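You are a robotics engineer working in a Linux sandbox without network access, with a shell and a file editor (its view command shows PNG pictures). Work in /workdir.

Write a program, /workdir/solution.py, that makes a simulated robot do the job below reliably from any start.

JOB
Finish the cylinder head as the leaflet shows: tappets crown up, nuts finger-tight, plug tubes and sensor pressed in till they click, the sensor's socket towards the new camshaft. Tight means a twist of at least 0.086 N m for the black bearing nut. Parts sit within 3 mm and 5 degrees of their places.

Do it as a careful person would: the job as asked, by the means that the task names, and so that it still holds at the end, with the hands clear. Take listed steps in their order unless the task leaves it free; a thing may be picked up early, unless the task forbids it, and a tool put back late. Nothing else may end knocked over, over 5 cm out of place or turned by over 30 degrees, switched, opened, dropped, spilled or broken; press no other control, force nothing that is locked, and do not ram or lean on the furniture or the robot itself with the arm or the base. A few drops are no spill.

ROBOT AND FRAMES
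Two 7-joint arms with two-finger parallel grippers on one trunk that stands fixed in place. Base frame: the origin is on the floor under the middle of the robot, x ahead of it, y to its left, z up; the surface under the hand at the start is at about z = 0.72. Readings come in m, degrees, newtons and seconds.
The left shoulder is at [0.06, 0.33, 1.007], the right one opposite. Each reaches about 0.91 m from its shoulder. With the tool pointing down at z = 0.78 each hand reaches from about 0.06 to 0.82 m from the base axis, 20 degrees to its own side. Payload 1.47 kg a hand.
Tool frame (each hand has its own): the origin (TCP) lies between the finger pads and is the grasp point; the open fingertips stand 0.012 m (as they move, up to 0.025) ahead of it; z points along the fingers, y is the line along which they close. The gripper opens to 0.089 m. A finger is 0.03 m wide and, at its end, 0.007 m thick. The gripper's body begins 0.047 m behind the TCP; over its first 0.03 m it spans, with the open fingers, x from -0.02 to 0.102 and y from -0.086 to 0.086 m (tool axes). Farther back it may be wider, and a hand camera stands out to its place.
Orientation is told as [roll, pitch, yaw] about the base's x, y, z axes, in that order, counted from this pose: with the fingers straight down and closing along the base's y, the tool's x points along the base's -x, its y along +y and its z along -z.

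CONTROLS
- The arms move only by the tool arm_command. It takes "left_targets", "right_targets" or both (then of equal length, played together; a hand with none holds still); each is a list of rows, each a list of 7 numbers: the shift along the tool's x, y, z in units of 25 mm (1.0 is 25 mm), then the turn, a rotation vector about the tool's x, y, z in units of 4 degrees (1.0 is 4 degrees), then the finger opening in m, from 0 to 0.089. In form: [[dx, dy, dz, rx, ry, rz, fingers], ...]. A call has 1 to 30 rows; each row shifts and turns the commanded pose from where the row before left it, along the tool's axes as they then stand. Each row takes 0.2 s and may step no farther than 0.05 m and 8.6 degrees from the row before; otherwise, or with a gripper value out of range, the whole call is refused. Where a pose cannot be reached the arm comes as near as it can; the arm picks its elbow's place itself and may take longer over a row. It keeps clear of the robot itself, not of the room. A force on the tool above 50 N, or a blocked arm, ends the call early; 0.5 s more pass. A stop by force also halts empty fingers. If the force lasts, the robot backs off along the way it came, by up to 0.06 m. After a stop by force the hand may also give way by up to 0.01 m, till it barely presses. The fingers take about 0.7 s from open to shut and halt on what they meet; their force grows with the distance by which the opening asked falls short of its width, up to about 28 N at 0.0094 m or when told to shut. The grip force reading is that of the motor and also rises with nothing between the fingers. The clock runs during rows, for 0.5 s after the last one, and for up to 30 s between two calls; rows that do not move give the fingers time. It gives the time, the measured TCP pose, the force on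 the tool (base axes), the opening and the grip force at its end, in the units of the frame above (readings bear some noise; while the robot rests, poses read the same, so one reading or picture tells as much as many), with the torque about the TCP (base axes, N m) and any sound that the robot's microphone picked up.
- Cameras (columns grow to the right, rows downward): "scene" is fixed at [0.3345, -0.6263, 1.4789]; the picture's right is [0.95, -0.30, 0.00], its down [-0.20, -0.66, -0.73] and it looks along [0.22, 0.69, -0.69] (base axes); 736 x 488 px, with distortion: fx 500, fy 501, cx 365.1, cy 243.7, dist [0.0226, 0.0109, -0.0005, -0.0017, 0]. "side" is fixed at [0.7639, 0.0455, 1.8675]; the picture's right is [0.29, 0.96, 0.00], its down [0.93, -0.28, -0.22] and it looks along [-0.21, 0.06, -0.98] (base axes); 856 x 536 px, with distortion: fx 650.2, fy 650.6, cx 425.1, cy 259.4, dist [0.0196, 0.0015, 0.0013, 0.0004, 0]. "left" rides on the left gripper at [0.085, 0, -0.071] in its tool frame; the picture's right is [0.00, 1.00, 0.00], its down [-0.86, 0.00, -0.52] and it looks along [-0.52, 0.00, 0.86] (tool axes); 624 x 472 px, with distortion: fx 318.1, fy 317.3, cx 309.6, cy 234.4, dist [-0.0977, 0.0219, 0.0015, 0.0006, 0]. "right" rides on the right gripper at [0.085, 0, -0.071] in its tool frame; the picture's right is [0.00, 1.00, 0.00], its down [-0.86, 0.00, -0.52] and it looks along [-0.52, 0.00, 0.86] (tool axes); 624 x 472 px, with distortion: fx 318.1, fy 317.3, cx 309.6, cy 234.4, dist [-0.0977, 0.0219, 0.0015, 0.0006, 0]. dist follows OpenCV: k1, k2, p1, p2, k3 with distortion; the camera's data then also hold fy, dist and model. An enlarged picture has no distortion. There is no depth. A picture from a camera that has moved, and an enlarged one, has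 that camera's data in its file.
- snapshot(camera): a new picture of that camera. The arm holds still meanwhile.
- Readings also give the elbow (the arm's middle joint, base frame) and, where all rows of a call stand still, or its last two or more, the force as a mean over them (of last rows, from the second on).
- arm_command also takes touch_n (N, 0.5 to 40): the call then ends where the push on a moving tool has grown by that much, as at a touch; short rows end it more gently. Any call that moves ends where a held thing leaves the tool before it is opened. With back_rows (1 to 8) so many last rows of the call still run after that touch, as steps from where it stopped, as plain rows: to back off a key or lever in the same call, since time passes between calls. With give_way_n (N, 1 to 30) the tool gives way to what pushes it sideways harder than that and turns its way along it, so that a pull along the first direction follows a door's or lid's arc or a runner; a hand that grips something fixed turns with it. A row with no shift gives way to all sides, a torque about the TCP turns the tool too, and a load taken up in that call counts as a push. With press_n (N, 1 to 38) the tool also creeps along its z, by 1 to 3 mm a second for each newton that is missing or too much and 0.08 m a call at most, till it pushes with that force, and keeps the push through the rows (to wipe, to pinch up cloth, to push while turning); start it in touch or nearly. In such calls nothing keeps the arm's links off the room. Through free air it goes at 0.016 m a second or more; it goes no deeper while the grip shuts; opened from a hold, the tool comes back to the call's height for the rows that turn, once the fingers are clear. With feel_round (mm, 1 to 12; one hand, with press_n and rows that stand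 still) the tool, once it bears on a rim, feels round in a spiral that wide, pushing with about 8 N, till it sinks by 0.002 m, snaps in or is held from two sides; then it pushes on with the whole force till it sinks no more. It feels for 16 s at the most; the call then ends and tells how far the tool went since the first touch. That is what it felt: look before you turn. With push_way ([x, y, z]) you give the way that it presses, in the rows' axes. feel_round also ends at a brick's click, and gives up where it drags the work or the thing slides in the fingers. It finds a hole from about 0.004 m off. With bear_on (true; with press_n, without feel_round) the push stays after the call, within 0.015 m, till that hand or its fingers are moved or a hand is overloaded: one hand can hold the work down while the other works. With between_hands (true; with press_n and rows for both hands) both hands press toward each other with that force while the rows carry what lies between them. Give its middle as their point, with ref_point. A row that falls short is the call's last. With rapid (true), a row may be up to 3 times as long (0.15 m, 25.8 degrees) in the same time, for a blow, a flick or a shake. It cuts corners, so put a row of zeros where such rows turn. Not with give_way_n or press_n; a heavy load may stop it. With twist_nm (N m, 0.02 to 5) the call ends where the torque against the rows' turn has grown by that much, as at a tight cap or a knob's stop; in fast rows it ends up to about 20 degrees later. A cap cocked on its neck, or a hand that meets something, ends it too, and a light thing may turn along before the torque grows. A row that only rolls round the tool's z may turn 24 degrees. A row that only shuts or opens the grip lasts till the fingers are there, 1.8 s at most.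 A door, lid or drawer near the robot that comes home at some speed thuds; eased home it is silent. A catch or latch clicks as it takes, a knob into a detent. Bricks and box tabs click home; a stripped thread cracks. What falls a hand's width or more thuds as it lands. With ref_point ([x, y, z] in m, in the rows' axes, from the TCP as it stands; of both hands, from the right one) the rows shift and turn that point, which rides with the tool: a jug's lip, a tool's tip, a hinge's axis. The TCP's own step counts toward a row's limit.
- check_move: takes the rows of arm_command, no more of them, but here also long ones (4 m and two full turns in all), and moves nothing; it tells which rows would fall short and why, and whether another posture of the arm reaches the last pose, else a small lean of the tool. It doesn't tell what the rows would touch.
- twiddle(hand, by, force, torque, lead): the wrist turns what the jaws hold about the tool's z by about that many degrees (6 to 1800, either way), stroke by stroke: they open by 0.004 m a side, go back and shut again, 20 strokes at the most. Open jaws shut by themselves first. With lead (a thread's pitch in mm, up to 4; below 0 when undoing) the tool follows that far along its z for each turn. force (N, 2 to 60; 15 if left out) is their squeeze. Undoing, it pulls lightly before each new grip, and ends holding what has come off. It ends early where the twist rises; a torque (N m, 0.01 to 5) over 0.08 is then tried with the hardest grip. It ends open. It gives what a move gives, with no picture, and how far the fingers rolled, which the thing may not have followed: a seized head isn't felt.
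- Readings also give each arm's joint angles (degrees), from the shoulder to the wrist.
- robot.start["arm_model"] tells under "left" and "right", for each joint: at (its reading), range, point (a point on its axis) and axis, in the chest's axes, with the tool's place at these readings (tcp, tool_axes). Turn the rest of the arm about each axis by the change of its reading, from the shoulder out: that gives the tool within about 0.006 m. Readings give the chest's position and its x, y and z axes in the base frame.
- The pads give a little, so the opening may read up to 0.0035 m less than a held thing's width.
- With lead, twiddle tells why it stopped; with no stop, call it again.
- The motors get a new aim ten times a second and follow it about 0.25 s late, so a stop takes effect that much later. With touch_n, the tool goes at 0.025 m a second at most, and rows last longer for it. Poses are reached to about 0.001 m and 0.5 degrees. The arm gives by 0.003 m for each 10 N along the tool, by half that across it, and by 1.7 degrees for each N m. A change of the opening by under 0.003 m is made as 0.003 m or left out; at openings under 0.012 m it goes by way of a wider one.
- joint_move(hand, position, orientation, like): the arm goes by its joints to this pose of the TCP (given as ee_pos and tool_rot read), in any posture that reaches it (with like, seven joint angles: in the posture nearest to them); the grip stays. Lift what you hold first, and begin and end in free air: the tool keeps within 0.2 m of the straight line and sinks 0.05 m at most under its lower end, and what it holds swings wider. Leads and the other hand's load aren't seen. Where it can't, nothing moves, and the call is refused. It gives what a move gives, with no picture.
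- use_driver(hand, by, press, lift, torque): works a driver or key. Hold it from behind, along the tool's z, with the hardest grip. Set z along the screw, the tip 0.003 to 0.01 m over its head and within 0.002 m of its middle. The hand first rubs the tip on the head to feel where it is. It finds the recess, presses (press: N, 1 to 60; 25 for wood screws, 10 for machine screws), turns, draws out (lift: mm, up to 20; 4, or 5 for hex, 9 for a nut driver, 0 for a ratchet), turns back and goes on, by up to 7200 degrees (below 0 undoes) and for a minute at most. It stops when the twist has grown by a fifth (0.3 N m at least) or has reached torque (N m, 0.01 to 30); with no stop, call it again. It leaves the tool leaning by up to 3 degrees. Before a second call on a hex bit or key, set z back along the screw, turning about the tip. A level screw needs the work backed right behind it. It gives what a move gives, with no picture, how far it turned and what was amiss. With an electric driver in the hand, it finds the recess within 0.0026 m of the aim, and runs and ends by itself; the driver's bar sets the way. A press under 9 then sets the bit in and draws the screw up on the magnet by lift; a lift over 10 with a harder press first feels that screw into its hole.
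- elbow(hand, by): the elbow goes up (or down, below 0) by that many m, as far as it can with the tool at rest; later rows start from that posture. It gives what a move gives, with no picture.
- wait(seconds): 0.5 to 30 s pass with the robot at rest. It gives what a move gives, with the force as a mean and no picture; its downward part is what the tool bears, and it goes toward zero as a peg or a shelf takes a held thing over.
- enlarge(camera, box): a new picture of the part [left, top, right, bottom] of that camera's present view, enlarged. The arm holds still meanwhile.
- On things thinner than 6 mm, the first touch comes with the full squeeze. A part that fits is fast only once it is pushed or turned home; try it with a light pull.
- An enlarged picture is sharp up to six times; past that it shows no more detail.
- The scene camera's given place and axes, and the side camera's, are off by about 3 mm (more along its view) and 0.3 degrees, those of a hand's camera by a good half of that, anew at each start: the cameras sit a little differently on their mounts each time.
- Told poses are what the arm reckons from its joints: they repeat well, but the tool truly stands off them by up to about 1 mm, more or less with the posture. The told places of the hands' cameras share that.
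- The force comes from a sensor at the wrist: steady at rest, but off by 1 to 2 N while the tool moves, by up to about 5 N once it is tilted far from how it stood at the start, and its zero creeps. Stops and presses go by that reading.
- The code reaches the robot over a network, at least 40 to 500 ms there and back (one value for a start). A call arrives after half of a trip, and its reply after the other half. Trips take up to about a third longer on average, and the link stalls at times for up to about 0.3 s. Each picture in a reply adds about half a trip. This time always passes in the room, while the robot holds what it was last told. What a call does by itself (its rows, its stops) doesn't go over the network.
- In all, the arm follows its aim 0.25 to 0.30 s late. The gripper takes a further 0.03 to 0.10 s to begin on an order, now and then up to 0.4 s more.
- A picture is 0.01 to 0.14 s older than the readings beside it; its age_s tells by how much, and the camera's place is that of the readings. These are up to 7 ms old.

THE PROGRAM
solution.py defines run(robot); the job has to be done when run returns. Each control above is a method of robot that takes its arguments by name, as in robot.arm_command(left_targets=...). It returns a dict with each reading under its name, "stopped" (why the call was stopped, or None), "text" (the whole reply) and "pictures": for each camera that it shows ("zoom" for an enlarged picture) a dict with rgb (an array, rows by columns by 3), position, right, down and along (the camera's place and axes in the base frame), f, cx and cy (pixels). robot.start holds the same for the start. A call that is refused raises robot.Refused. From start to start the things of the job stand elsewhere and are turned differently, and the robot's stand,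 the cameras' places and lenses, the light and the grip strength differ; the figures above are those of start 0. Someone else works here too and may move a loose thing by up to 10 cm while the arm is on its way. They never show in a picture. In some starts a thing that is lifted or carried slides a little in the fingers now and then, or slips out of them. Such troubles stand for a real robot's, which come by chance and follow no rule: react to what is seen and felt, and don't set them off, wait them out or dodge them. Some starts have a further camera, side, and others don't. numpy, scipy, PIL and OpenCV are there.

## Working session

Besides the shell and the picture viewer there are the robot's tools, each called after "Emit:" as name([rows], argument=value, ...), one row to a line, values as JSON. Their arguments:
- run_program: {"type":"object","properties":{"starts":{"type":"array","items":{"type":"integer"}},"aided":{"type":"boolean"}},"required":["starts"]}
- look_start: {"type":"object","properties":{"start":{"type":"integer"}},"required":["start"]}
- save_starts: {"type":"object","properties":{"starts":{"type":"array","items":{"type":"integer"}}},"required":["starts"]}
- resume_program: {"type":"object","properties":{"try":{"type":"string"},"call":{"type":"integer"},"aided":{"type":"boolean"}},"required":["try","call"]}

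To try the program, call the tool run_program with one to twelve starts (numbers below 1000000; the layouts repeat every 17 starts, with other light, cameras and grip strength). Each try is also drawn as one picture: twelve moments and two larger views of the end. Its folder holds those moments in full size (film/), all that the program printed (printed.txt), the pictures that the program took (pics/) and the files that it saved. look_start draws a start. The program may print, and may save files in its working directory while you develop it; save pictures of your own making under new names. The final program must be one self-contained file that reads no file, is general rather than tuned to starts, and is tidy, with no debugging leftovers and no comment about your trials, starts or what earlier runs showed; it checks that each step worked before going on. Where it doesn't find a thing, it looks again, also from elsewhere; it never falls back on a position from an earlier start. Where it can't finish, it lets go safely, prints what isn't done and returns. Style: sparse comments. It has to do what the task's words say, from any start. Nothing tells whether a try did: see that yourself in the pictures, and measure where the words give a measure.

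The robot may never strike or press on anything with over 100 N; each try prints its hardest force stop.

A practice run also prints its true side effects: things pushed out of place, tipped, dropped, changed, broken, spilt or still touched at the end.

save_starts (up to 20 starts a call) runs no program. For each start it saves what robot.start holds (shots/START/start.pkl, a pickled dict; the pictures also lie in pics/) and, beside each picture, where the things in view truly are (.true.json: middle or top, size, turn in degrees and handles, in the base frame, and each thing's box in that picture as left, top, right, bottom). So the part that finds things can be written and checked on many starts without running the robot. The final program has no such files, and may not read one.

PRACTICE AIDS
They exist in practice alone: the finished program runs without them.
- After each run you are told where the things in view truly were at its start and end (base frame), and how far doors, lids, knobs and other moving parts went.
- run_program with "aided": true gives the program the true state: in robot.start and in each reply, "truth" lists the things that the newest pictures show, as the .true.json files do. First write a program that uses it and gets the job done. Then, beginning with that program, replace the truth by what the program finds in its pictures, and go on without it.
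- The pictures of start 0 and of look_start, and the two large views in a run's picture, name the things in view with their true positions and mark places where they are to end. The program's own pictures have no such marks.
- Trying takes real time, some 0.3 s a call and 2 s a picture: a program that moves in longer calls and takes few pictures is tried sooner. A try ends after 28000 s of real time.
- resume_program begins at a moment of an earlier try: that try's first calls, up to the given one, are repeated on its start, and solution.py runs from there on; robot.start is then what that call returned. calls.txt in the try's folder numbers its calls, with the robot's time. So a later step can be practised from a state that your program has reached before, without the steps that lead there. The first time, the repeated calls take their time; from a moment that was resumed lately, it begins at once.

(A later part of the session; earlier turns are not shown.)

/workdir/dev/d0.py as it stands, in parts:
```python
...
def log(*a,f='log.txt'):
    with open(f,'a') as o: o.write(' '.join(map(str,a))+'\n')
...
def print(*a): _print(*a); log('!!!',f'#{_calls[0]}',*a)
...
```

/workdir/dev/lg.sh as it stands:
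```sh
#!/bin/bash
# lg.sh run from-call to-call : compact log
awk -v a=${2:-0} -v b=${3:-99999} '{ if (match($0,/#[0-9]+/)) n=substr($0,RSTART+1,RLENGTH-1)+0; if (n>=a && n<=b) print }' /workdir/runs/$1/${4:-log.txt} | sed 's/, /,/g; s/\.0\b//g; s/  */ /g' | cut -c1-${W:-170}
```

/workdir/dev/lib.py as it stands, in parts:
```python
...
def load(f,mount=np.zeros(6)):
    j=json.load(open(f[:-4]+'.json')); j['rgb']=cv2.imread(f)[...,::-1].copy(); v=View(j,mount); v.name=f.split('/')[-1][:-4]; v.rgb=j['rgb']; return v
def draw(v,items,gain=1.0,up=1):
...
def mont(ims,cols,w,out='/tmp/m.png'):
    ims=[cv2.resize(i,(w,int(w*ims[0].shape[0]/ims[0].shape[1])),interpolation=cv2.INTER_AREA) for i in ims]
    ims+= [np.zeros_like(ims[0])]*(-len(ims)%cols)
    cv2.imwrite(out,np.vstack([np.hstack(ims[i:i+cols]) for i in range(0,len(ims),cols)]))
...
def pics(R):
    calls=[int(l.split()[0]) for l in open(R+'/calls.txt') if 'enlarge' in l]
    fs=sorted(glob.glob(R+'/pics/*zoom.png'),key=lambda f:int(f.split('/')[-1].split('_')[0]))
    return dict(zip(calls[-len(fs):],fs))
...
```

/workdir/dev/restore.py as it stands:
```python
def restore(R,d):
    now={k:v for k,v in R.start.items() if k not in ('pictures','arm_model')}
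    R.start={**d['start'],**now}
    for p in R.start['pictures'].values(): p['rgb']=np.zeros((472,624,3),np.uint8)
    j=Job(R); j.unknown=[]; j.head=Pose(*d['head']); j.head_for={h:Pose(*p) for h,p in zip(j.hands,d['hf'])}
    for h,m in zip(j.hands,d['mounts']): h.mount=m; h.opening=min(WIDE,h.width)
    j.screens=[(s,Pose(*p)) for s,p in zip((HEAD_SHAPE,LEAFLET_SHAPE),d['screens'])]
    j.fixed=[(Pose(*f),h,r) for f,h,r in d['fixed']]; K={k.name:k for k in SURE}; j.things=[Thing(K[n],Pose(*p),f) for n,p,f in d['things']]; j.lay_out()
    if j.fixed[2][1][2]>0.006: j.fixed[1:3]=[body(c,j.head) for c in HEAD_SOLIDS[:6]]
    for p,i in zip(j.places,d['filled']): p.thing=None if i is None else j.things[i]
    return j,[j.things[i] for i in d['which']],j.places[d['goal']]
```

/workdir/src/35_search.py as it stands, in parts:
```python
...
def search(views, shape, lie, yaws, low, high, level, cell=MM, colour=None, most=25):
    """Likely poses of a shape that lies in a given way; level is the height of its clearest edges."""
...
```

```bash
cd /workdir; awk '/^#6[0-9][0-9] NUT 13/{on=1} /PLUG TUBE 17/{on=0} on' runs/033_start62/log.txt | grep -E 'NUT|examine|slipped|left the|carry|seen|SKIP' | cut -c1-150 | head -48; W=150 dev/lg.sh 033_start62 644 647 trace.txt
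```

```text
#635 NUT 13 right cost 3.7 from [564.4, -237.4, 725.6] grasp [0.0, 0.0, 28.6] [0.0, 180.0, 0.0]  plan 1s T1353
  #643 carry (41, 908.4, 788.4, 897.2)
     #647 arm_c r 6  p[551.9, -109.6, 862.7] r[0.2, -0.1, -169.1] F[0.4, 0.6, -0.2] M[-0.12, 0.04, 0.02] w0.0 e6 thud  the held thing left the tool
!!! #647 Trying again: a nut slipped out of the fingers.
  #649 seen []
  #659 examine nut False [561.4, -38.8, 794.8] moved [-4.4, 2.4, -0.8] z [-0.32, 0.7, -0.63] {-1.0: 0.17, -0.5: 0.22, 1.0: 0.21, 0.0: 0.16, 0.5: 0.17}
  #668 examine nut False [641.3, -93.9, 795.6] moved [23.2, -7.1, 0.0] z [0.0, 0.0, 1.0] {1.0: 0.15, 0.5: 0.16, 0.0: 0.11, -1.0: 0.15} 3
  #668 seen []
  #693 examine nut False [654.6, -35.0, 787.7] moved [-4.8, -20.5, -9.5] z [0.89, -0.07, -0.46] {0.0: 0.19, -0.5: 0.29, 1.0: 0.12, 0.5: 0.23, -1.0: 0.
  #701 examine nut False [655.3, -3.5, 789.3] moved [-4.2, -3.9, -7.8] z [0.86, -0.02, -0.5] {0.0: 0.11, -0.5: 0.26, 1.0: 0.07, 0.5: 0.17, -1.0: 0.16}
  #709 examine nut False [652.9, 16.1, 784.7] moved [-6.4, 7.6, -12.4] z [0.81, -0.02, -0.58] {0.0: 0.14, -0.5: 0.28, 1.0: 0.06, 0.5: 0.11, -1.0: 0.16
  #709 seen []
#709 NUT 13 left cost 4.6 from [436.9, -254.0, 725.6] grasp [0.0, 0.0, 28.6] [0.0, 180.0, 0.0]  plan 2s T1515
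  #724 carry (27, 908.2, 788.2, 897.0)
#757 NUT 14 right cost 4.0 from [653.6, -284.1, 725.6] grasp [0.0, 0.0, 28.6] [0.0, 180.0, 0.0]  plan 1s T1654
  #772 carry (32, 908.2, 788.2, 897.8)
#814 NUT 15 right cost 5.6 from [562.1, -423.2, 725.6] grasp [0.0, 0.0, 30.1] [0.0, 180.0, 0.0]  plan 3s T1812
  #828 carry (48, 909.9, 789.9, 900.0)
  #898 examine nut False [499.9, 211.7, 723.5] moved [14.9, -31.2, -2.1] z [-0.02, -0.87, 0.49] {-1.0: 0.04, -0.5: 0.04, 0.0: 0.06, 0.5: 0.28} 3
  #908 examine nut True [643.8, -30.7, 791.9] moved [-15.5, 26.9, -5.2] z [-0.15, 0.42, -0.9] {0.0: 0.19, -0.5: 0.16, 1.0: 0.39, 0.5: 0.18, -1.0: 0.45
  #917 examine nut False [659.7, 100.3, 798.4] moved [0.6, 10.3, 1.3] z [1.0, 0.04, -0.05] {0.0: 0.24, 1.0: 0.2, 0.5: 0.1, -1.0: 0.16, -0.5: 0.18} 3
  #917 seen []
  #943 examine nut False [500.4, 213.5, 724.1] moved [4.5, -18.4, -1.5] z [0.0, -0.99, 0.11] {-1.0: 0.09, 0.0: 0.17, 0.5: 0.14} 3
  #953 examine nut True [644.0, 46.5, 794.3] moved [-12.4, 14.4, -2.8] z [-0.61, -0.12, -0.78] {0.0: 0.27, 0.5: 0.19, 1.0: 0.23, -0.5: 0.29, -1.0: 0.4
  #962 examine nut False [657.8, -94.6, 786.7] moved [2.6, -0.4, -10.4] z [1.0, 0.01, 0.04] {0.0: 0.22, 0.5: 0.12, 1.0: 0.15, -1.0: 0.18, -0.5: 0.19} 
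  #962 seen []
  #990 examine nut False [468.6, 189.0, 787.6] moved [4.9, 1.9, -9.5] z [0.99, 0.02, 0.12] {0.0: 0.25, 0.5: 0.21, 1.0: 0.16, -1.0: 0.17, -0.5: 0.19} 3
  #998 examine nut False [647.1, 69.5, 797.1] moved [6.6, -23.5, -0.0] z [-0.98, -0.04, -0.19] {0.0: 0.23, 1.0: 0.13, 0.5: 0.11, -1.0: 0.15, -0.5: 0.1
  #1005 examine nut False [647.7, 202.5, 782.7] moved [-13.0, 23.4, -14.5] z [0.05, 0.04, 1.0] {0.0: 0.14, -0.5: 0.1, 1.0: 0.21, 0.5: 0.1, -1.0: 0.17}
  #1005 seen []
!!! SKIP a nut was not found
#644 arm_c r 6 p[565.2,-194.3,788.2] r[-0.1,-0.1,135.4] F[0.5,0.9,-0.6] M[-0.19,0.04,0.01] w12.8 e4 
#645 arm_c r 6 p[560.2,-150.8,821.2] r[0,0.1,163.7] F[0.1,0.5,0.2] M[-0.12,0.01,0] w12.8 e11 
#646 joint r p[560.5,-151,821] r[0,0.1,163.5] F[0.1,0.6,-0.1] M[-0.12,0,0] w12.8 e0 
#647 arm_c r 6 p[551.9,-109.6,862.7] r[0.2,-0.1,-169.1] F[0.4,0.6,-0.2] M[-0.12,0.04,0.02] w0 e6 thud the held thing left the tool
```

View /workdir/runs/033_start62/film.png

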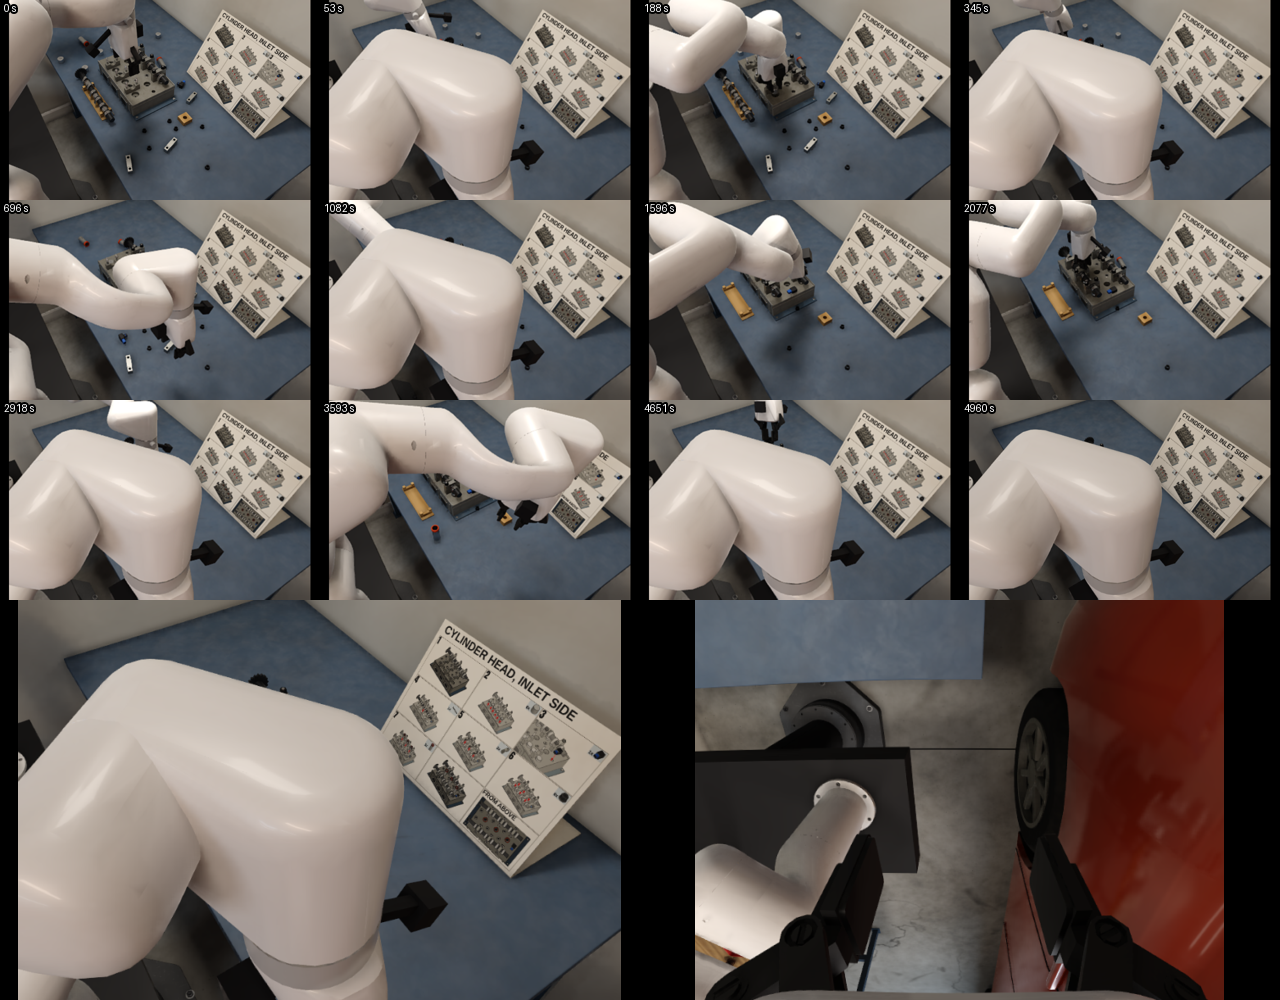

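```bash
cd /workdir/dev; rm -f /tmp/m.png; cat > a.py <<'E'
from lib import *
R='../runs/033_start62'; P=pics(R)
ns=[n for n in P if 647<n<690]; print(ns)
pick=[649,651]+[n for n in ns if 668<n<686][:7]
vs=[load(P[n]) for n in pick]
for v,n in zip(vs,pick): v.name=str(n)
mont([draw(v,[],1.5) for v in vs],3,620)
E
python3 a.py
```

```text
[649, 651, 653, 655, 659, 662, 666, 668, 671, 673, 675, 680, 682, 687, 689]
```

View /tmp/m.png

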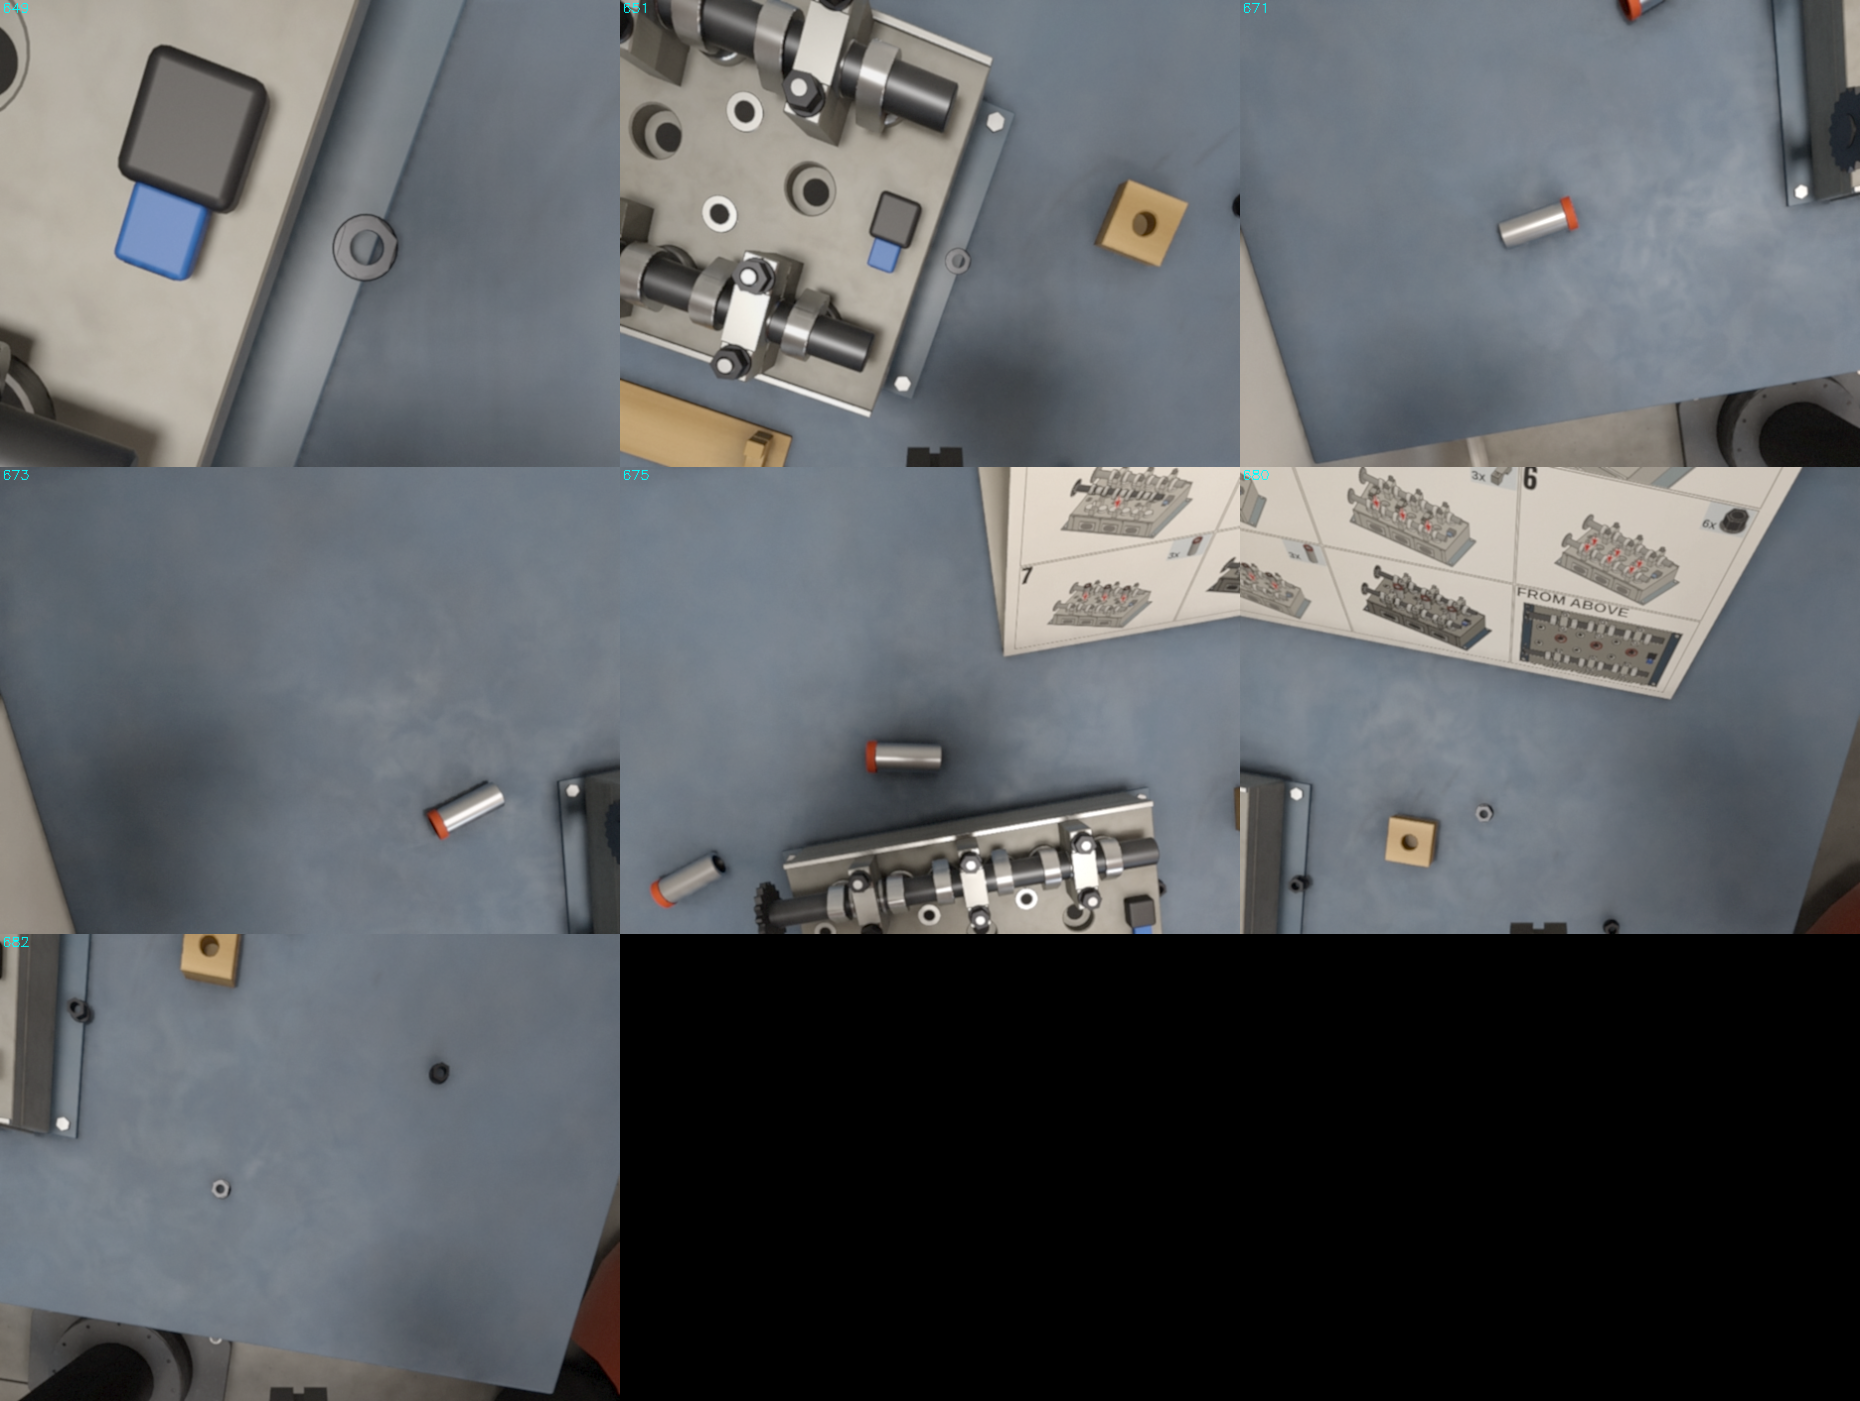

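```bash
cd /workdir; cat src/35_search.py; sed -n 1,58p src/30_view.py; grep -n "NUT_SHAPE\|^def \|^class \|    def " src/05_shapes.py
```

```text
# ---------------------------------------------------------------- searching the bench

class Plan:
    """Pictures redrawn on a level rectangle."""

    def __init__(self, views, low, high, height, cell=MM):
        self.low, self.cell, self.height = np.array(low[:2]), cell, height
        xs, ys = np.meshgrid(*[np.arange(low[k], high[k], cell) for k in (0, 1)], indexing="ij")
        self.grid = np.stack([xs, ys, np.full_like(xs, height)], -1)
        self.layers = []
        for view in views:
            uv = view.project(self.grid)
            open_to_view = np.zeros(view.image.shape[:2], np.uint8)
            open_to_view[4:-4, 4:-4] = 1
            for shape, pose in view.screens:
                for rim, _ in shape.rims if height > DECK_LEVEL else ():
                    cv2.polylines(open_to_view, [view.project(pose @ (rim * MM)).astype(np.int32)], False, 0,
                                  int(3 + 0.002 * view.focal[0] / norm(view.pose.p - pose.p)))
                for corners in shape.solids:
                    if height < DECK_LEVEL or (pose @ corners)[:, 2].max() > DECK_LEVEL:
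                        cv2.fillConvexPoly(open_to_view, cv2.convexHull(view.project(pose @ corners).astype(np.int32)), 0)
            blur = 0.5 * cell * view.focal[0] / (view.pose.p[2] - height)
            self.layers.append((sample(cv2.GaussianBlur(view.image, (0, 0), blur), uv), sample(open_to_view, uv) > 0))

    def where(self, test):
        return np.any([test(image) & seen for image, seen in self.layers], axis=0).astype(np.float32)

    def edges(self):
        """How clear an edge each cell has, for eight directions of its normal."""
        maps = np.zeros((8, *self.grid.shape[:2]), np.float32)
        for image, seen in self.layers:
            if seen.any():
                part = tuple(slice(i.min(), i.max() + 1) for i in np.nonzero(seen))
                gx, gy = [cv2.Sobel(image[part], -1, dx, 1 - dx, scale=0.25) for dx in (0, 1)]
                slopes = [norm(gx * np.cos(a) + gy * np.sin(a)) for a in np.arange(8, dtype=np.float32) * np.pi / 8]
                level = norm(image[part]) + 25
                for k in range(8):
                    contrast = np.maximum(slopes[k] - 1.3 * slopes[k - 4] - 1.5, 0) / level * seen[part]
                    maps[k][part] = np.maximum(maps[k][part], contrast ** 2 / (contrast ** 2 + 0.08 ** 2))
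        return maps

    def gather(self, maps, offsets):
        """For each cell, the mean of the maps at these offsets from it."""
        total = np.zeros(self.grid.shape[:2], np.float32)
        for image, step in zip(maps, np.round(offsets[:, :2] / self.cell).astype(int)):
            if np.all(np.abs(step) < total.shape):
                to, source = [tuple(slice(max(0, s * d), n + min(0, s * d)) for d, n in zip(step, total.shape))
                              for s in (-1, 1)]
                total[to] += image[source]
        return total / len(offsets)

    def peaks(self, scores, least, apart):
        """The best places of a series of score maps, best first, each with the number of its map."""
        best, which = np.zeros(self.grid.shape[:2], np.float32), np.zeros(self.grid.shape[:2], int)
        for k, score in enumerate(scores):
            which[score > best] = k
            best = np.maximum(best, score)
        tops = (best > least) & (best == cv2.dilate(best, np.ones((int(apart / self.cell) | 1,) * 2)))
        return [(self.grid[tops][i], which[tops][i]) for i in np.argsort(-best[tops])]


def search(views, shape, lie, yaws, low, high, level, cell=MM, colour=None, most=25):
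    """Likely poses of a shape that lies in a given way; level is the height of its clearest edges."""
    plan = Plan(views, low, high, level, cell)
    maps, tint = plan.edges(), plan.where(colour[0]) if colour else None
    middle = plan.grid.mean((0, 1))
    eye = views[0].pose.p if len(views) == 1 else middle + 0.5 * Z
    poses = [Pose([*middle[:2], lie.p[2]], rot(Z, yaw) @ lie.R) for yaw in yaws]

    def flat(points):
        return eye + (points - eye) * (level - eye[2]) / (points - eye)[:, 2:] - middle

    def score(pose):
        points, tangents = [a[::1 + len(a) // 110] for a in shape.outline(pose, eye)]
        offsets = flat(pose @ points)
        ways = np.round(heading(flat(pose @ (points + 1e-4 * tangents)) - offsets) / 22.5 + 4).astype(int) % 8
        fit = plan.gather([maps[k] for k in ways], offsets)
        return fit * (plan.gather(itertools.repeat(tint), flat(pose @ (colour[1] * MM))) > 0.3) if colour else fit

    return [Pose([*at[:2], lie.p[2]], poses[k].R) for at, k in plan.peaks(map(score, poses), 0.25, 8 * cell)[:most]]


def right_way_round(views, pose):
    """A tappet's pose, turned end for end if its dark hollow is seen at the other end."""
    votes = 0
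    for view, (z, sign) in itertools.product(views, ((0, -1), (24, 1))):
        facing = sign * pose.R[:, 2] @ unit(view.pose.p - pose.p)
        inner, *rim = [np.median(view.colours(pose @ (ring(r, z) * MM)).sum(1)) for r in (9.7, 11.9, 12.4, 12.9)]
        votes += (facing > 0.3) * facing * sign * np.clip(inner / max(rim) - 0.55, -0.3, 0.3)
    return pose if votes >= 0 else pose @ Pose(24 * MM * Z, rot(X, 180))


def spot(views, kind, lie, low, high, most=25):
    """Parts of a kind that lie in a given way, as (quality, pose)."""
    top = (lie @ np.vstack(kind.shape.solids))[:, 2].max()
    upright = abs(lie.R[2, 2]) > 0.99
    period = (kind.period or 1) if upright else 360
    level = top if upright and kind is not CAMSHAFT else (lie @ kind.middle)[2]
    cell = 2 * MM if kind is CAMSHAFT else MM
    yaws = np.arange(0, period, np.degrees(3 * cell / kind.radius))
    found = []
    for pose in search(views, kind.shape, lie, yaws, low, high, level, cell, kind.colour, most):
        near = [view for view in views if view.shows(pose @ kind.middle, -kind.radius * view.focal[0])]
        fits = [refine(group, kind.shape, pose)
                for group in ([near] if kind is CAMSHAFT else [[view] for view in near])]
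        pose, quality = max(fits, key=lambda fit: fit[1], default=(pose, 0))
        if kind.looks_right(near, pose):
            found.append((quality, pose))
    return found


# ---------------------------------------------------------------- cameras

LENS = Pose([0.085, 0, -0.071], np.array([[0, 1, 0], [-0.856, 0, -0.517], [-0.517, 0, 0.856]]).T)
SIGHT = rot(Y, -17) @ Z


def freedoms(shifts, turns, axes=np.eye(3)):
    """The ways in which a pose may be off, and roughly how far (mm, degrees)."""
    rows = np.diag(np.r_[np.multiply(shifts, MM), np.radians(turns)]) @ np.kron(np.eye(2), axes.T)
    return rows[norm(rows) > 0]


SLIDE, TUMBLE = freedoms((5, 5, 0), (0, 0, 12)), freedoms((5, 5, 5), (12, 12, 12))


def sample(image, uv):
    uv = uv.astype(np.float32)
    return cv2.remap(image, uv[..., 0], uv[..., 1], cv2.INTER_LINEAR, borderMode=cv2.BORDER_REPLICATE)


class View:
    def __init__(self, picture, mount=np.zeros(6), screens=()):
        u, _, vt = np.linalg.svd(np.array([picture["right"], picture["down"], picture["along"]]).T)
        self.told = Pose(picture["position"], u @ vt)
        self.pose = self.told @ Pose().varied(mount)
        self.focal = vec(picture["f"], picture.get("fy", picture["f"]))
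        self.centre = vec(picture["cx"], picture["cy"]) - 0.5
        self.bend = picture.get("dist", np.zeros(5))
        self.image = cv2.GaussianBlur(picture["rgb"].astype(np.float32), (0, 0), 0.7)
        self.size = vec(*self.image.shape[1::-1])
        self.screens = list(screens)

    def project(self, points, pose=None):
        q = (pose or self.pose).inv @ points
        xy = q[..., :2] / np.maximum(q[..., 2:], 1e-3)
        r2 = np.minimum((xy ** 2).sum(-1, keepdims=True), 4)
        return xy * (1 + self.bend[0] * r2 + self.bend[1] * r2 ** 2) * self.focal + self.centre

    def shows(self, points, border=2):
        uv = self.project(points)
        return np.all((uv > border) & (uv < self.size - 1 - border), axis=-1)

    def onto(self, points, height):
        """Where the lines of sight through the points meet a level plane."""
        rays = points - self.pose.p
        return self.pose.p + rays * (height - self.pose.p[2]) / rays[..., 2:]

    def colours(self, points):
        return sample(self.image, self.project(points)[None])[0]


class Edges:
    """The picture's edges near an outline: for each point, their offsets along its normal and their strengths."""

    def __init__(self, view, shape, pose, reach):
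        points, tangents = shape.outline(pose, view.pose.p, view.screens)
5:def ring(radius, z, x=0.0, y=0.0, n=48):
10:def post(radius, low, high, x=0.0, y=0.0, n=48):
14:def turned(*profile):
18:def brick(xs, ys, zs, edge=0.0, steps=1):
25:def lying(points):
29:def extruded(profile, half):
38:class Shape:
41:    def __init__(self, solids, rims=(), spacing=1.2, edges=()):
61:    def hides(self, points, eye):
75:    def gap(self, balls):
80:    def outline(self, pose, eye, screens=()):
90:def lobe(y, nose):
120:NUT_SHAPE = Shape([post(8.4, 0, 1.4), post(7.58, 1, 11.1, n=6)], [(ring(4.35, 11.1), Z), (ring(4.35, 0), -Z)], 0.7)
```

```bash
cd /workdir; awk '/^#1[01][0-9][0-9] PLUG TUBE 18/{on=1} /^#14[0-9][0-9] PLUG/{on=0} on' runs/033_start62/log.txt | grep -v "examine nut\|seen \[\]\|carry" | cut -c1-175 | head -52; W=140 dev/lg.sh 033_start62 1147 1159 trace.txt
```

```text
#1092 PLUG TUBE 18 left cost 6.2 from [480.7, 435.1, 733.2] grasp [19.1, 0.0, 45.0] [-0.0, -120.0, -0.0] via plug tube [500.2, 307.4, 720.0] z1.0 drop0 drag0 plan 54s T2663
  #1096 pick q=0.45 [2.6, 0.1, 0.0] [0.0, -0.0, -1.4]
  #1115 grip q=0.74 q0=0.74 max=0.75 tool: [0.0, 0.2, -0.8] [-0.0, -0.1, -0.0] w25.0
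  #1121 lower [0.0, -0.1, 0.4] [-0.9, -1.2, -0.2] True
#1124 PLUG TUBE 18 left cost 2.3 from [500.1, 307.3, 752.4] grasp [0.0, 0.0, 53.1] [0.0, 180.0, 0.0]  plan 11s T2699
  #1130 pick q=0.59 [0.3, -1.2, 0.0] [-0.0, 0.0, 1.2]
  #1141 grip q=0.12 q0=0.12 max=0.24 tool: [-0.7, 0.7, -0.7] [-0.0, 0.8, 0.0] w26.2
  #1142 see_deck q=0.70 [0.2, 0.0, 0.0] [0.0, 0.0, -0.0]
  #1150 lower [2.0, 0.2, -0.4] [0.1, -0.3, -0.5] True
  #1158 pressed 844.4 [4.9, 0.1, 2.9]
     #1159 arm_c l 8 {'give_way_n': 4} p[571.7, 47.6, 857.4] r[-0.8, -2.7, -179.5] F[0.4, -0.1, 0.0] M[-0.01, 0.04, 0.0] w12.2 e1   the held thing left the tool
!!! #1159 Trying again: the left hand did not come free.
  #1192 examine plug tube False [545.8, 48.0, 818.3] moved [3.1, 0.4, -3.7] z [-0.13, -0.01, 0.99] {1.0: 0.26, -1.0: 0.2} 3
#1256 PLUG TUBE 18 left cost 8.8 from [716.2, 89.8, 733.2] grasp [16.5, 0.0, 44.8] [-0.0, -135.0, -0.0] via plug tube [500.7, -232.6, 720.0] z1.0 drop0 drag0 plan 71s T3006
  #1260 pick q=0.57 [3.2, -1.8, 0.0] [0.0, -0.0, 1.7]
  #1282 grip q=0.93 q0=0.93 max=0.96 tool: [0.2, -0.0, -0.8] [0.0, 0.2, 0.0] w25.0
  #1285 lower [0.6, -0.3, 0.9] [-0.5, -1.1, 0.5] True
#1288 PLUG TUBE 18 right cost 4.1 from [501.2, -232.8, 753.0] grasp [0.0, 0.0, 57.6] [0.0, 180.0, 0.0]  plan 11s T3045
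  #1294 pick q=0.49 [0.2, -0.2, 0.0] [-0.0, -0.0, 4.1]
  #1304 grip q=0.56 q0=0.56 max=0.56 tool: [-0.3, 0.0, 0.8] [0.0, 0.6, 0.0] w27.2
  #1305 see_deck q=0.73 [0.1, 0.1, 0.2] [0.0, 0.0, -0.0]
  #1307 lower [-0.0, 0.1, 34.0] [0.2, -0.4, 0.5] True
  #1311 grip q=0.15 q0=0.15 max=0.20 tool: [-1.3, -0.3, -0.5] [0.0, 0.5, 0.0] w27.2
  #1312 see_deck q=0.72 [-0.0, 0.1, 0.1] [0.0, 0.0, -0.0]
  #1314 lower [1.5, 0.2, 29.9] [2.4, 0.2, 1.4] True
  #1318 grip q=0.18 q0=0.18 max=0.21 tool: [-0.8, -0.1, -0.6] [0.0, 0.8, 0.0] w27.2
  #1319 see_deck q=0.71 [0.2, -0.0, 0.1] [0.0, 0.0, 0.0]
  #1321 lower [1.0, -1.0, 31.0] [0.8, 0.3, 1.1] True
  #1325 grip q=0.18 q0=0.18 max=0.26 tool: [-0.5, -0.0, -0.9] [0.0, 0.8, 0.0] w27.2
  #1326 see_deck q=0.72 [-0.1, -0.0, 0.3] [0.0, 0.0, -0.0]
  #1328 lower [1.2, -0.6, 30.9] [1.3, 0.2, 0.6] True
!!! #1330 Trying again: the plug tube does not go into its place.
  #1336 grip q=0.25 q0=0.13 max=0.25 tool: [6.2, 0.9, -4.0] [0.0, 4.8, -0.0] w26.9
  #1344 lower [0.4, 0.3, -7.4] [0.3, -0.2, 0.1] False
  #1355 examine plug tube True [361.9, -150.9, 752.0] moved [0.0, 0.1, 0.0] z [0.0, 0.0, 1.0] {1.0: 0.68, -1.0: 0.28} 3
  #1355 seen [('g tube', [361.9, -150.9, 752.0], 1.0)]
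  #1401 examine plug tube False [544.3, 47.1, 815.7] moved [6.3, 0.0, -6.3] z [-0.16, -0.04, 0.99] {1.0: 0.28, 0.0: 0.12, -1.0: 0.22} 3
#1147 arm_c l 1 p[566.1,47.6,845.8] r[0.1,-0.8,-179.8] F[-1.1,0,13.8] M[0.08,-0.05,0.01] w25.9 e0 
#1148 arm_c l 1 p[565.9,47.7,845.7] r[-0.1,-0.9,-179.8] F[-1.1,-0.8,13.7] M[0.07,-0.03,0.01] w25.9 e0 
#1149 arm_c l 1 p[565.9,47.7,845.7] r[-0.1,-0.9,-179.8] F[-1,-0.5,14] M[0.02,-0.01,0.01] w25.9 e0 
#1150 arm_c l 12 {'touch_n': 12} p[568.1,48.2,828.7] r[0,-0.8,-179.8] F[0.1,-0.3,-0.5] M[0.02,-0.01,0] w24 e0 the force on the tool changed 
#1151 arm_c l 12 {'touch_n': 15} p[568.9,47.8,824.3] r[0.2,-0.6,-179.9] F[-0.6,-0.4,0.5] M[0.09,-0.05,0] w24 e0 the force on the tool change
#1152 arm_c l 1 p[568.9,47.9,824.3] r[0.2,-0.6,-179.9] F[-0.4,-0.5,0] M[0.05,-0.09,0] w37.1 e0 
#1153 arm_c l 8 {'give_way_n': 4} p[569.2,48.1,848.8] r[0.2,-0.6,-179.9] F[0,-0.4,-0.2] M[0.05,-0.02,0] w37.1 e1 
#1154 arm_c l 5 p[568.7,48.4,887.4] r[0.2,-0.6,-179.9] F[-0.3,-0.1,-0.1] M[0,-0.07,0] w37.1 e1 
#1155 arm_c l 1 p[568.8,48.4,887.2] r[0.1,-0.8,-179.8] F[-0.2,-0.4,0] M[0.05,-0.05,0] w12.2 e1 
#1156 arm_c l 2 {'touch_n': 8} p[564.5,47.5,876.5] r[-0.1,-0.2,-179.8] F[0.5,-0.4,-0.3] M[0.03,0.04,0] w12.2 e1 
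#1157 arm_c l 1 p[565.2,47.1,877.8] r[-0.1,-0.1,-179.8] F[0.2,-0.5,-0.3] M[0.06,0,0] w12.2 e1 
#1158 arm_c l 30 {'touch_n': 27} p[568.1,47.6,844.4] r[-0.2,0.5,-179.9] F[4.9,0.1,2.9] M[0.03,-0.03,0.06] w23.7 e0 
#1159 arm_c l 8 {'give_way_n': 4} p[571.7,47.6,857.4] r[-0.8,-2.7,-179.5] F[0.4,-0.1,0] M[-0.01,0.04,0] w12.2 e1 the held thing left the too
```

```bash
cd /workdir/dev; W=130 ./lg.sh 033_start62 1131 1146 trace.txt; rm -f /tmp/m.png; cat > a.py <<'E'
from lib import *
d='../runs/033_start62/'
es=sorted(glob.glob(d+'e11[89]*.jpg')); print(es[-6:])
ims=[cv2.imread(d+f) for f in ('o1130.jpg','o1141.jpg','o1142.jpg','e1190.jpg','e1191.jpg','e1192.jpg')]
mont(ims,3,500)
E
python3 a.py
```

```text
#1131 arm_c l 2 p[499.9,307,823.7] r[0,-0.1,-179.9] F[0.5,-0.2,0.1] M[0.02,0.04,-0.01] w36.8 e-2 
#1132 arm_c l 10 {'touch_n': 4} p[499.9,306.8,773.3] r[0,-0.1,-179.9] F[0,-0.4,0.2] M[0.04,-0.02,0] w36.8 e-1 
#1133 arm_c l 1 p[499.8,306.8,773.4] r[0,-0.1,-179.9] F[0.1,-0.2,0.2] M[0.03,0.01,0] w25.9 e-1 
#1134 arm_c l 4 p[499.4,307.4,813.3] r[0,-0.1,-179.9] F[0,-0.6,-0.4] M[0.07,-0.02,0] w25.9 e-2 
#1135 arm_c l 6 p[529.8,259.6,889.6] r[-0.1,-0.1,-180] F[0,-0.4,-0.4] M[0.05,-0.02,0] w26.2 e1 
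#1136 arm_c l 6 p[554.9,196.6,902.9] r[-0.1,-0.1,-180] F[0.1,-0.3,-0.4] M[0.02,-0.01,0] w26.2 e4 
#1137 arm_c l 6 p[567.6,129.3,933.9] r[-0.1,-0.1,-180] F[-0.2,-0.1,0] M[0,-0.06,0] w26.2 e6 
#1138 arm_c l 6 p[566.5,59,918.4] r[-0.1,-0.1,-180] F[0,-0.4,-0.6] M[0.05,-0.02,0] w26.2 e8 
#1139 arm_c l 1 p[566.1,47.5,918] r[-0.1,-0.1,-179.9] F[0,-0.6,-0.4] M[0.08,-0.03,-0.01] w26.2 e8 
#1140 joint l p[565.2,46.7,918.4] r[0,-0.2,-180] F[-0.2,-0.6,-0.9] M[0.05,-0.03,0] w26.2 e0 
#1143 arm_c l 7 p[569,47.1,864.5] r[0.3,-0.2,-179.9] F[-1.7,1,14.1] M[0.08,-0.01,0.02] w26.2 e0 
#1144 arm_c l 2 {'touch_n': 5} p[568.7,47.3,855.6] r[0.3,-0.2,-179.9] F[-2.3,1.3,13] M[0.1,-0.03,0.01] w26.2 e0 
#1145 arm_c l 1 p[566.7,47.7,846] r[0.2,-0.6,-179.9] F[-1,-0.6,14.6] M[0.07,0.05,0.01] w25.9 e0 
#1146 arm_c l 1 p[566,47.6,845.8] r[0.1,-0.8,-179.8] F[-1.2,-0.3,13.8] M[0.13,-0.06,0.01] w25.9 e0 
['../runs/033_start62/e1190.jpg', '../runs/033_start62/e1191.jpg', '../runs/033_start62/e1192.jpg', '../runs/033_start62/e1196.jpg', '../runs/033_start62/e1197.jpg', '../runs/033_start62/e1198.jpg']
```

View /tmp/m.png

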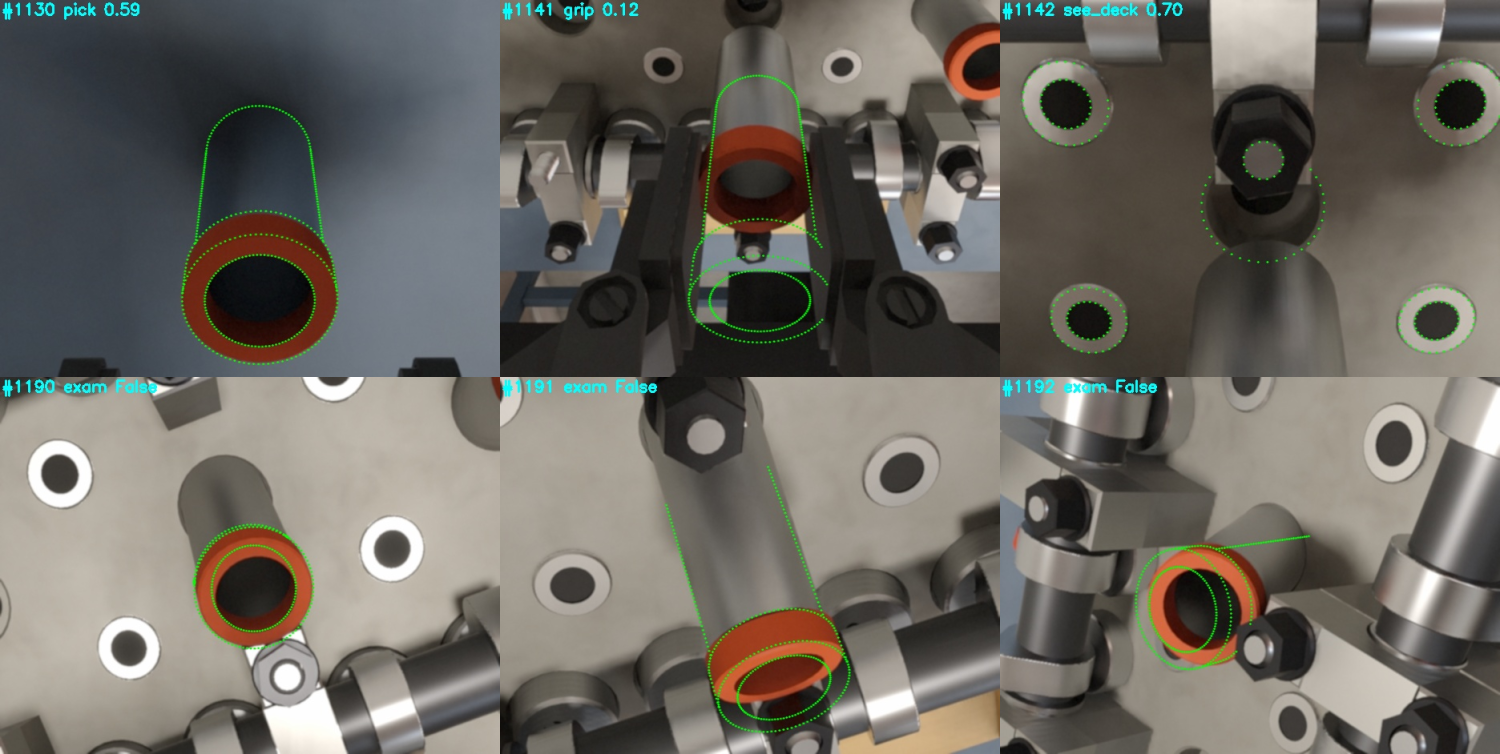

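```bash
cd /workdir
grep -B4 -A3 "stopped on its way" runs/033_start66/log.txt | cut -c1-190; W=130 dev/lg.sh 033_start66 770 780 trace.txt; python3 - <<'E'
import glob,re,collections,numpy as np
q=collections.defaultdict(list)
for f in glob.glob('runs/03[0-3]_*/log.txt'):
    k=None
    for l in open(f):
        m=re.match(r'#\d+ ([A-Z ]+) \d',l)
        if m: k=m[1]; v=re.search(r'via ([a-z ]+) \[',l); k=(v[1].upper()+' via') if v else k
        m=re.search(r'grip q=([\d.]+)',l)
        if m: q[k].append(float(m[1]))
for k,v in q.items(): print(k,len(v),np.sort(v)[:9],np.median(v))
E
```

```text
  #771 screwed True 7.1 tips 4.1
  #775 sits q=0.65 [-0.4, -1.0, 0.8] [0.3, -0.1, 43.7]
#775 PLUG TUBE 17 right cost 8.0 from [462.8, 91.1, 733.2] grasp [-15.8, 0.0, 61.3] [0.0, 150.0, 0.0] via plug tube [569.3, 157.8, 720.0] z1.0 drop0 drag0 plan 76s T1702
     #780 arm_c r 2  p[434.5, 97.8, 862.0] r[-0.3, 58.8, 168.7] F[-0.6, 1.2, 1.3] M[-0.04, 0.09, -0.03] w58.8 e1   the force on the tool passed its limit at 50 N (the readings are from 
!!! #780 Trying again: the right arm was stopped on its way.
  #791 examine plug tube True [462.6, 90.5, 733.2] moved [0.1, -0.0, 0.0] z [-0.98, 0.18, 0.02] {0.0: 0.63} 3
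  #791 seen [('g tube', [462.6, 90.5, 733.2], 0.0)]
#791 PLUG TUBE 17 right cost 9.6 from [462.6, 90.5, 733.2] grasp [-16.5, 0.0, 62.6] [0.0, 150.0, 0.0] via plug tube [569.3, 157.8, 720.0] z1.0 drop0 drag0 plan 102s T1844
#770 twidd l {'by': 1080,'force': 15,'torque': 0.125,'lead': 1.1921296296296295} p[468.2,-19.6,864.7] r[-0.8,-0.5,49] F[0.5,1,1.9]
#771 twidd l {'by': 1080,'force': 15,'torque': 0.125,'lead': 0.05} p[468.3,-19.5,864.7] r[-0.6,-0.4,43.9] F[0.5,0.8,1.8] M[-0.12,0
#772 arm_c l 8 {'give_way_n': 4} p[468,-19.2,889.1] r[-0.6,-0.4,43.9] F[0.6,0.8,1.7] M[-0.11,0.08,0.01] w21.3 e32 
#773 arm_c l 2 p[467.9,-19.4,903.9] r[-0.6,-0.4,43.9] F[0.7,0.8,1.7] M[-0.12,0.09,0.01] w21.3 e32 
#774 arm_c l 1 p[467.9,-19.5,904] r[-0.6,-0.4,43.9] F[0.5,0.9,1.8] M[-0.13,0.07,0.01] w70.4 e32 
#776 joint l p[329.5,360.8,1129.9] r[-0.1,0,-180] F[0.4,0.5,1.8] M[-0.08,0.04,0.03] w70.4 e-0 
#777 joint r p[431.2,-495.8,1058.4] r[25.8,-1.7,163.1] F[0,-0.5,0.6] M[0.1,0.03,-0.04] w70 e-0 
#778 joint r p[555.1,-248.1,982.8] r[36.9,32,170.8] F[-0.1,-0.4,0.4] M[0.07,0.05,0.04] w70 e-0 
#779 joint r p[434.5,95.7,870] r[-0.1,58.8,168.8] F[-0.1,-0.7,0.4] M[0.02,0.03,0.08] w70 e1 
#780 arm_c r 2 p[434.5,97.8,862] r[-0.3,58.8,168.7] F[-0.6,1.2,1.3] M[-0.04,0.09,-0.03] w58.8 e1 the force on the tool passed its 
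TAPPET 108 [0.67 0.67 0.67 0.68 0.68 0.68 0.68 0.69 0.69] 0.73
SENSOR via 27 [0.39 0.65 0.69 0.71 0.71 0.73 0.73 0.73 0.74] 0.77
SENSOR 18 [0.78 0.8  0.81 0.81 0.81 0.81 0.82 0.82 0.82] 0.82
CAMSHAFT 26 [0.53 0.53 0.54 0.54 0.55 0.55 0.56 0.57 0.58] 0.6
BEARING CAP 54 [0.57 0.61 0.64 0.64 0.65 0.65 0.65 0.66 0.66] 0.705
NUT 107 [0.48 0.51 0.53 0.54 0.54 0.55 0.57 0.57 0.58] 0.69
PLUG TUBE via 66 [0.48 0.52 0.53 0.54 0.54 0.62 0.64 0.65 0.66] 0.74
PLUG TUBE 79 [0.12 0.15 0.18 0.18 0.18 0.19 0.19 0.25 0.29] 0.54
TAPPET via 6 [0.66 0.78 0.79 0.8  0.82 0.83] 0.795
NUT via 1 [0.55] 0.55
CAMSHAFT via 1 [0.55] 0.55
BEARING CAP via 1 [0.78] 0.78
```

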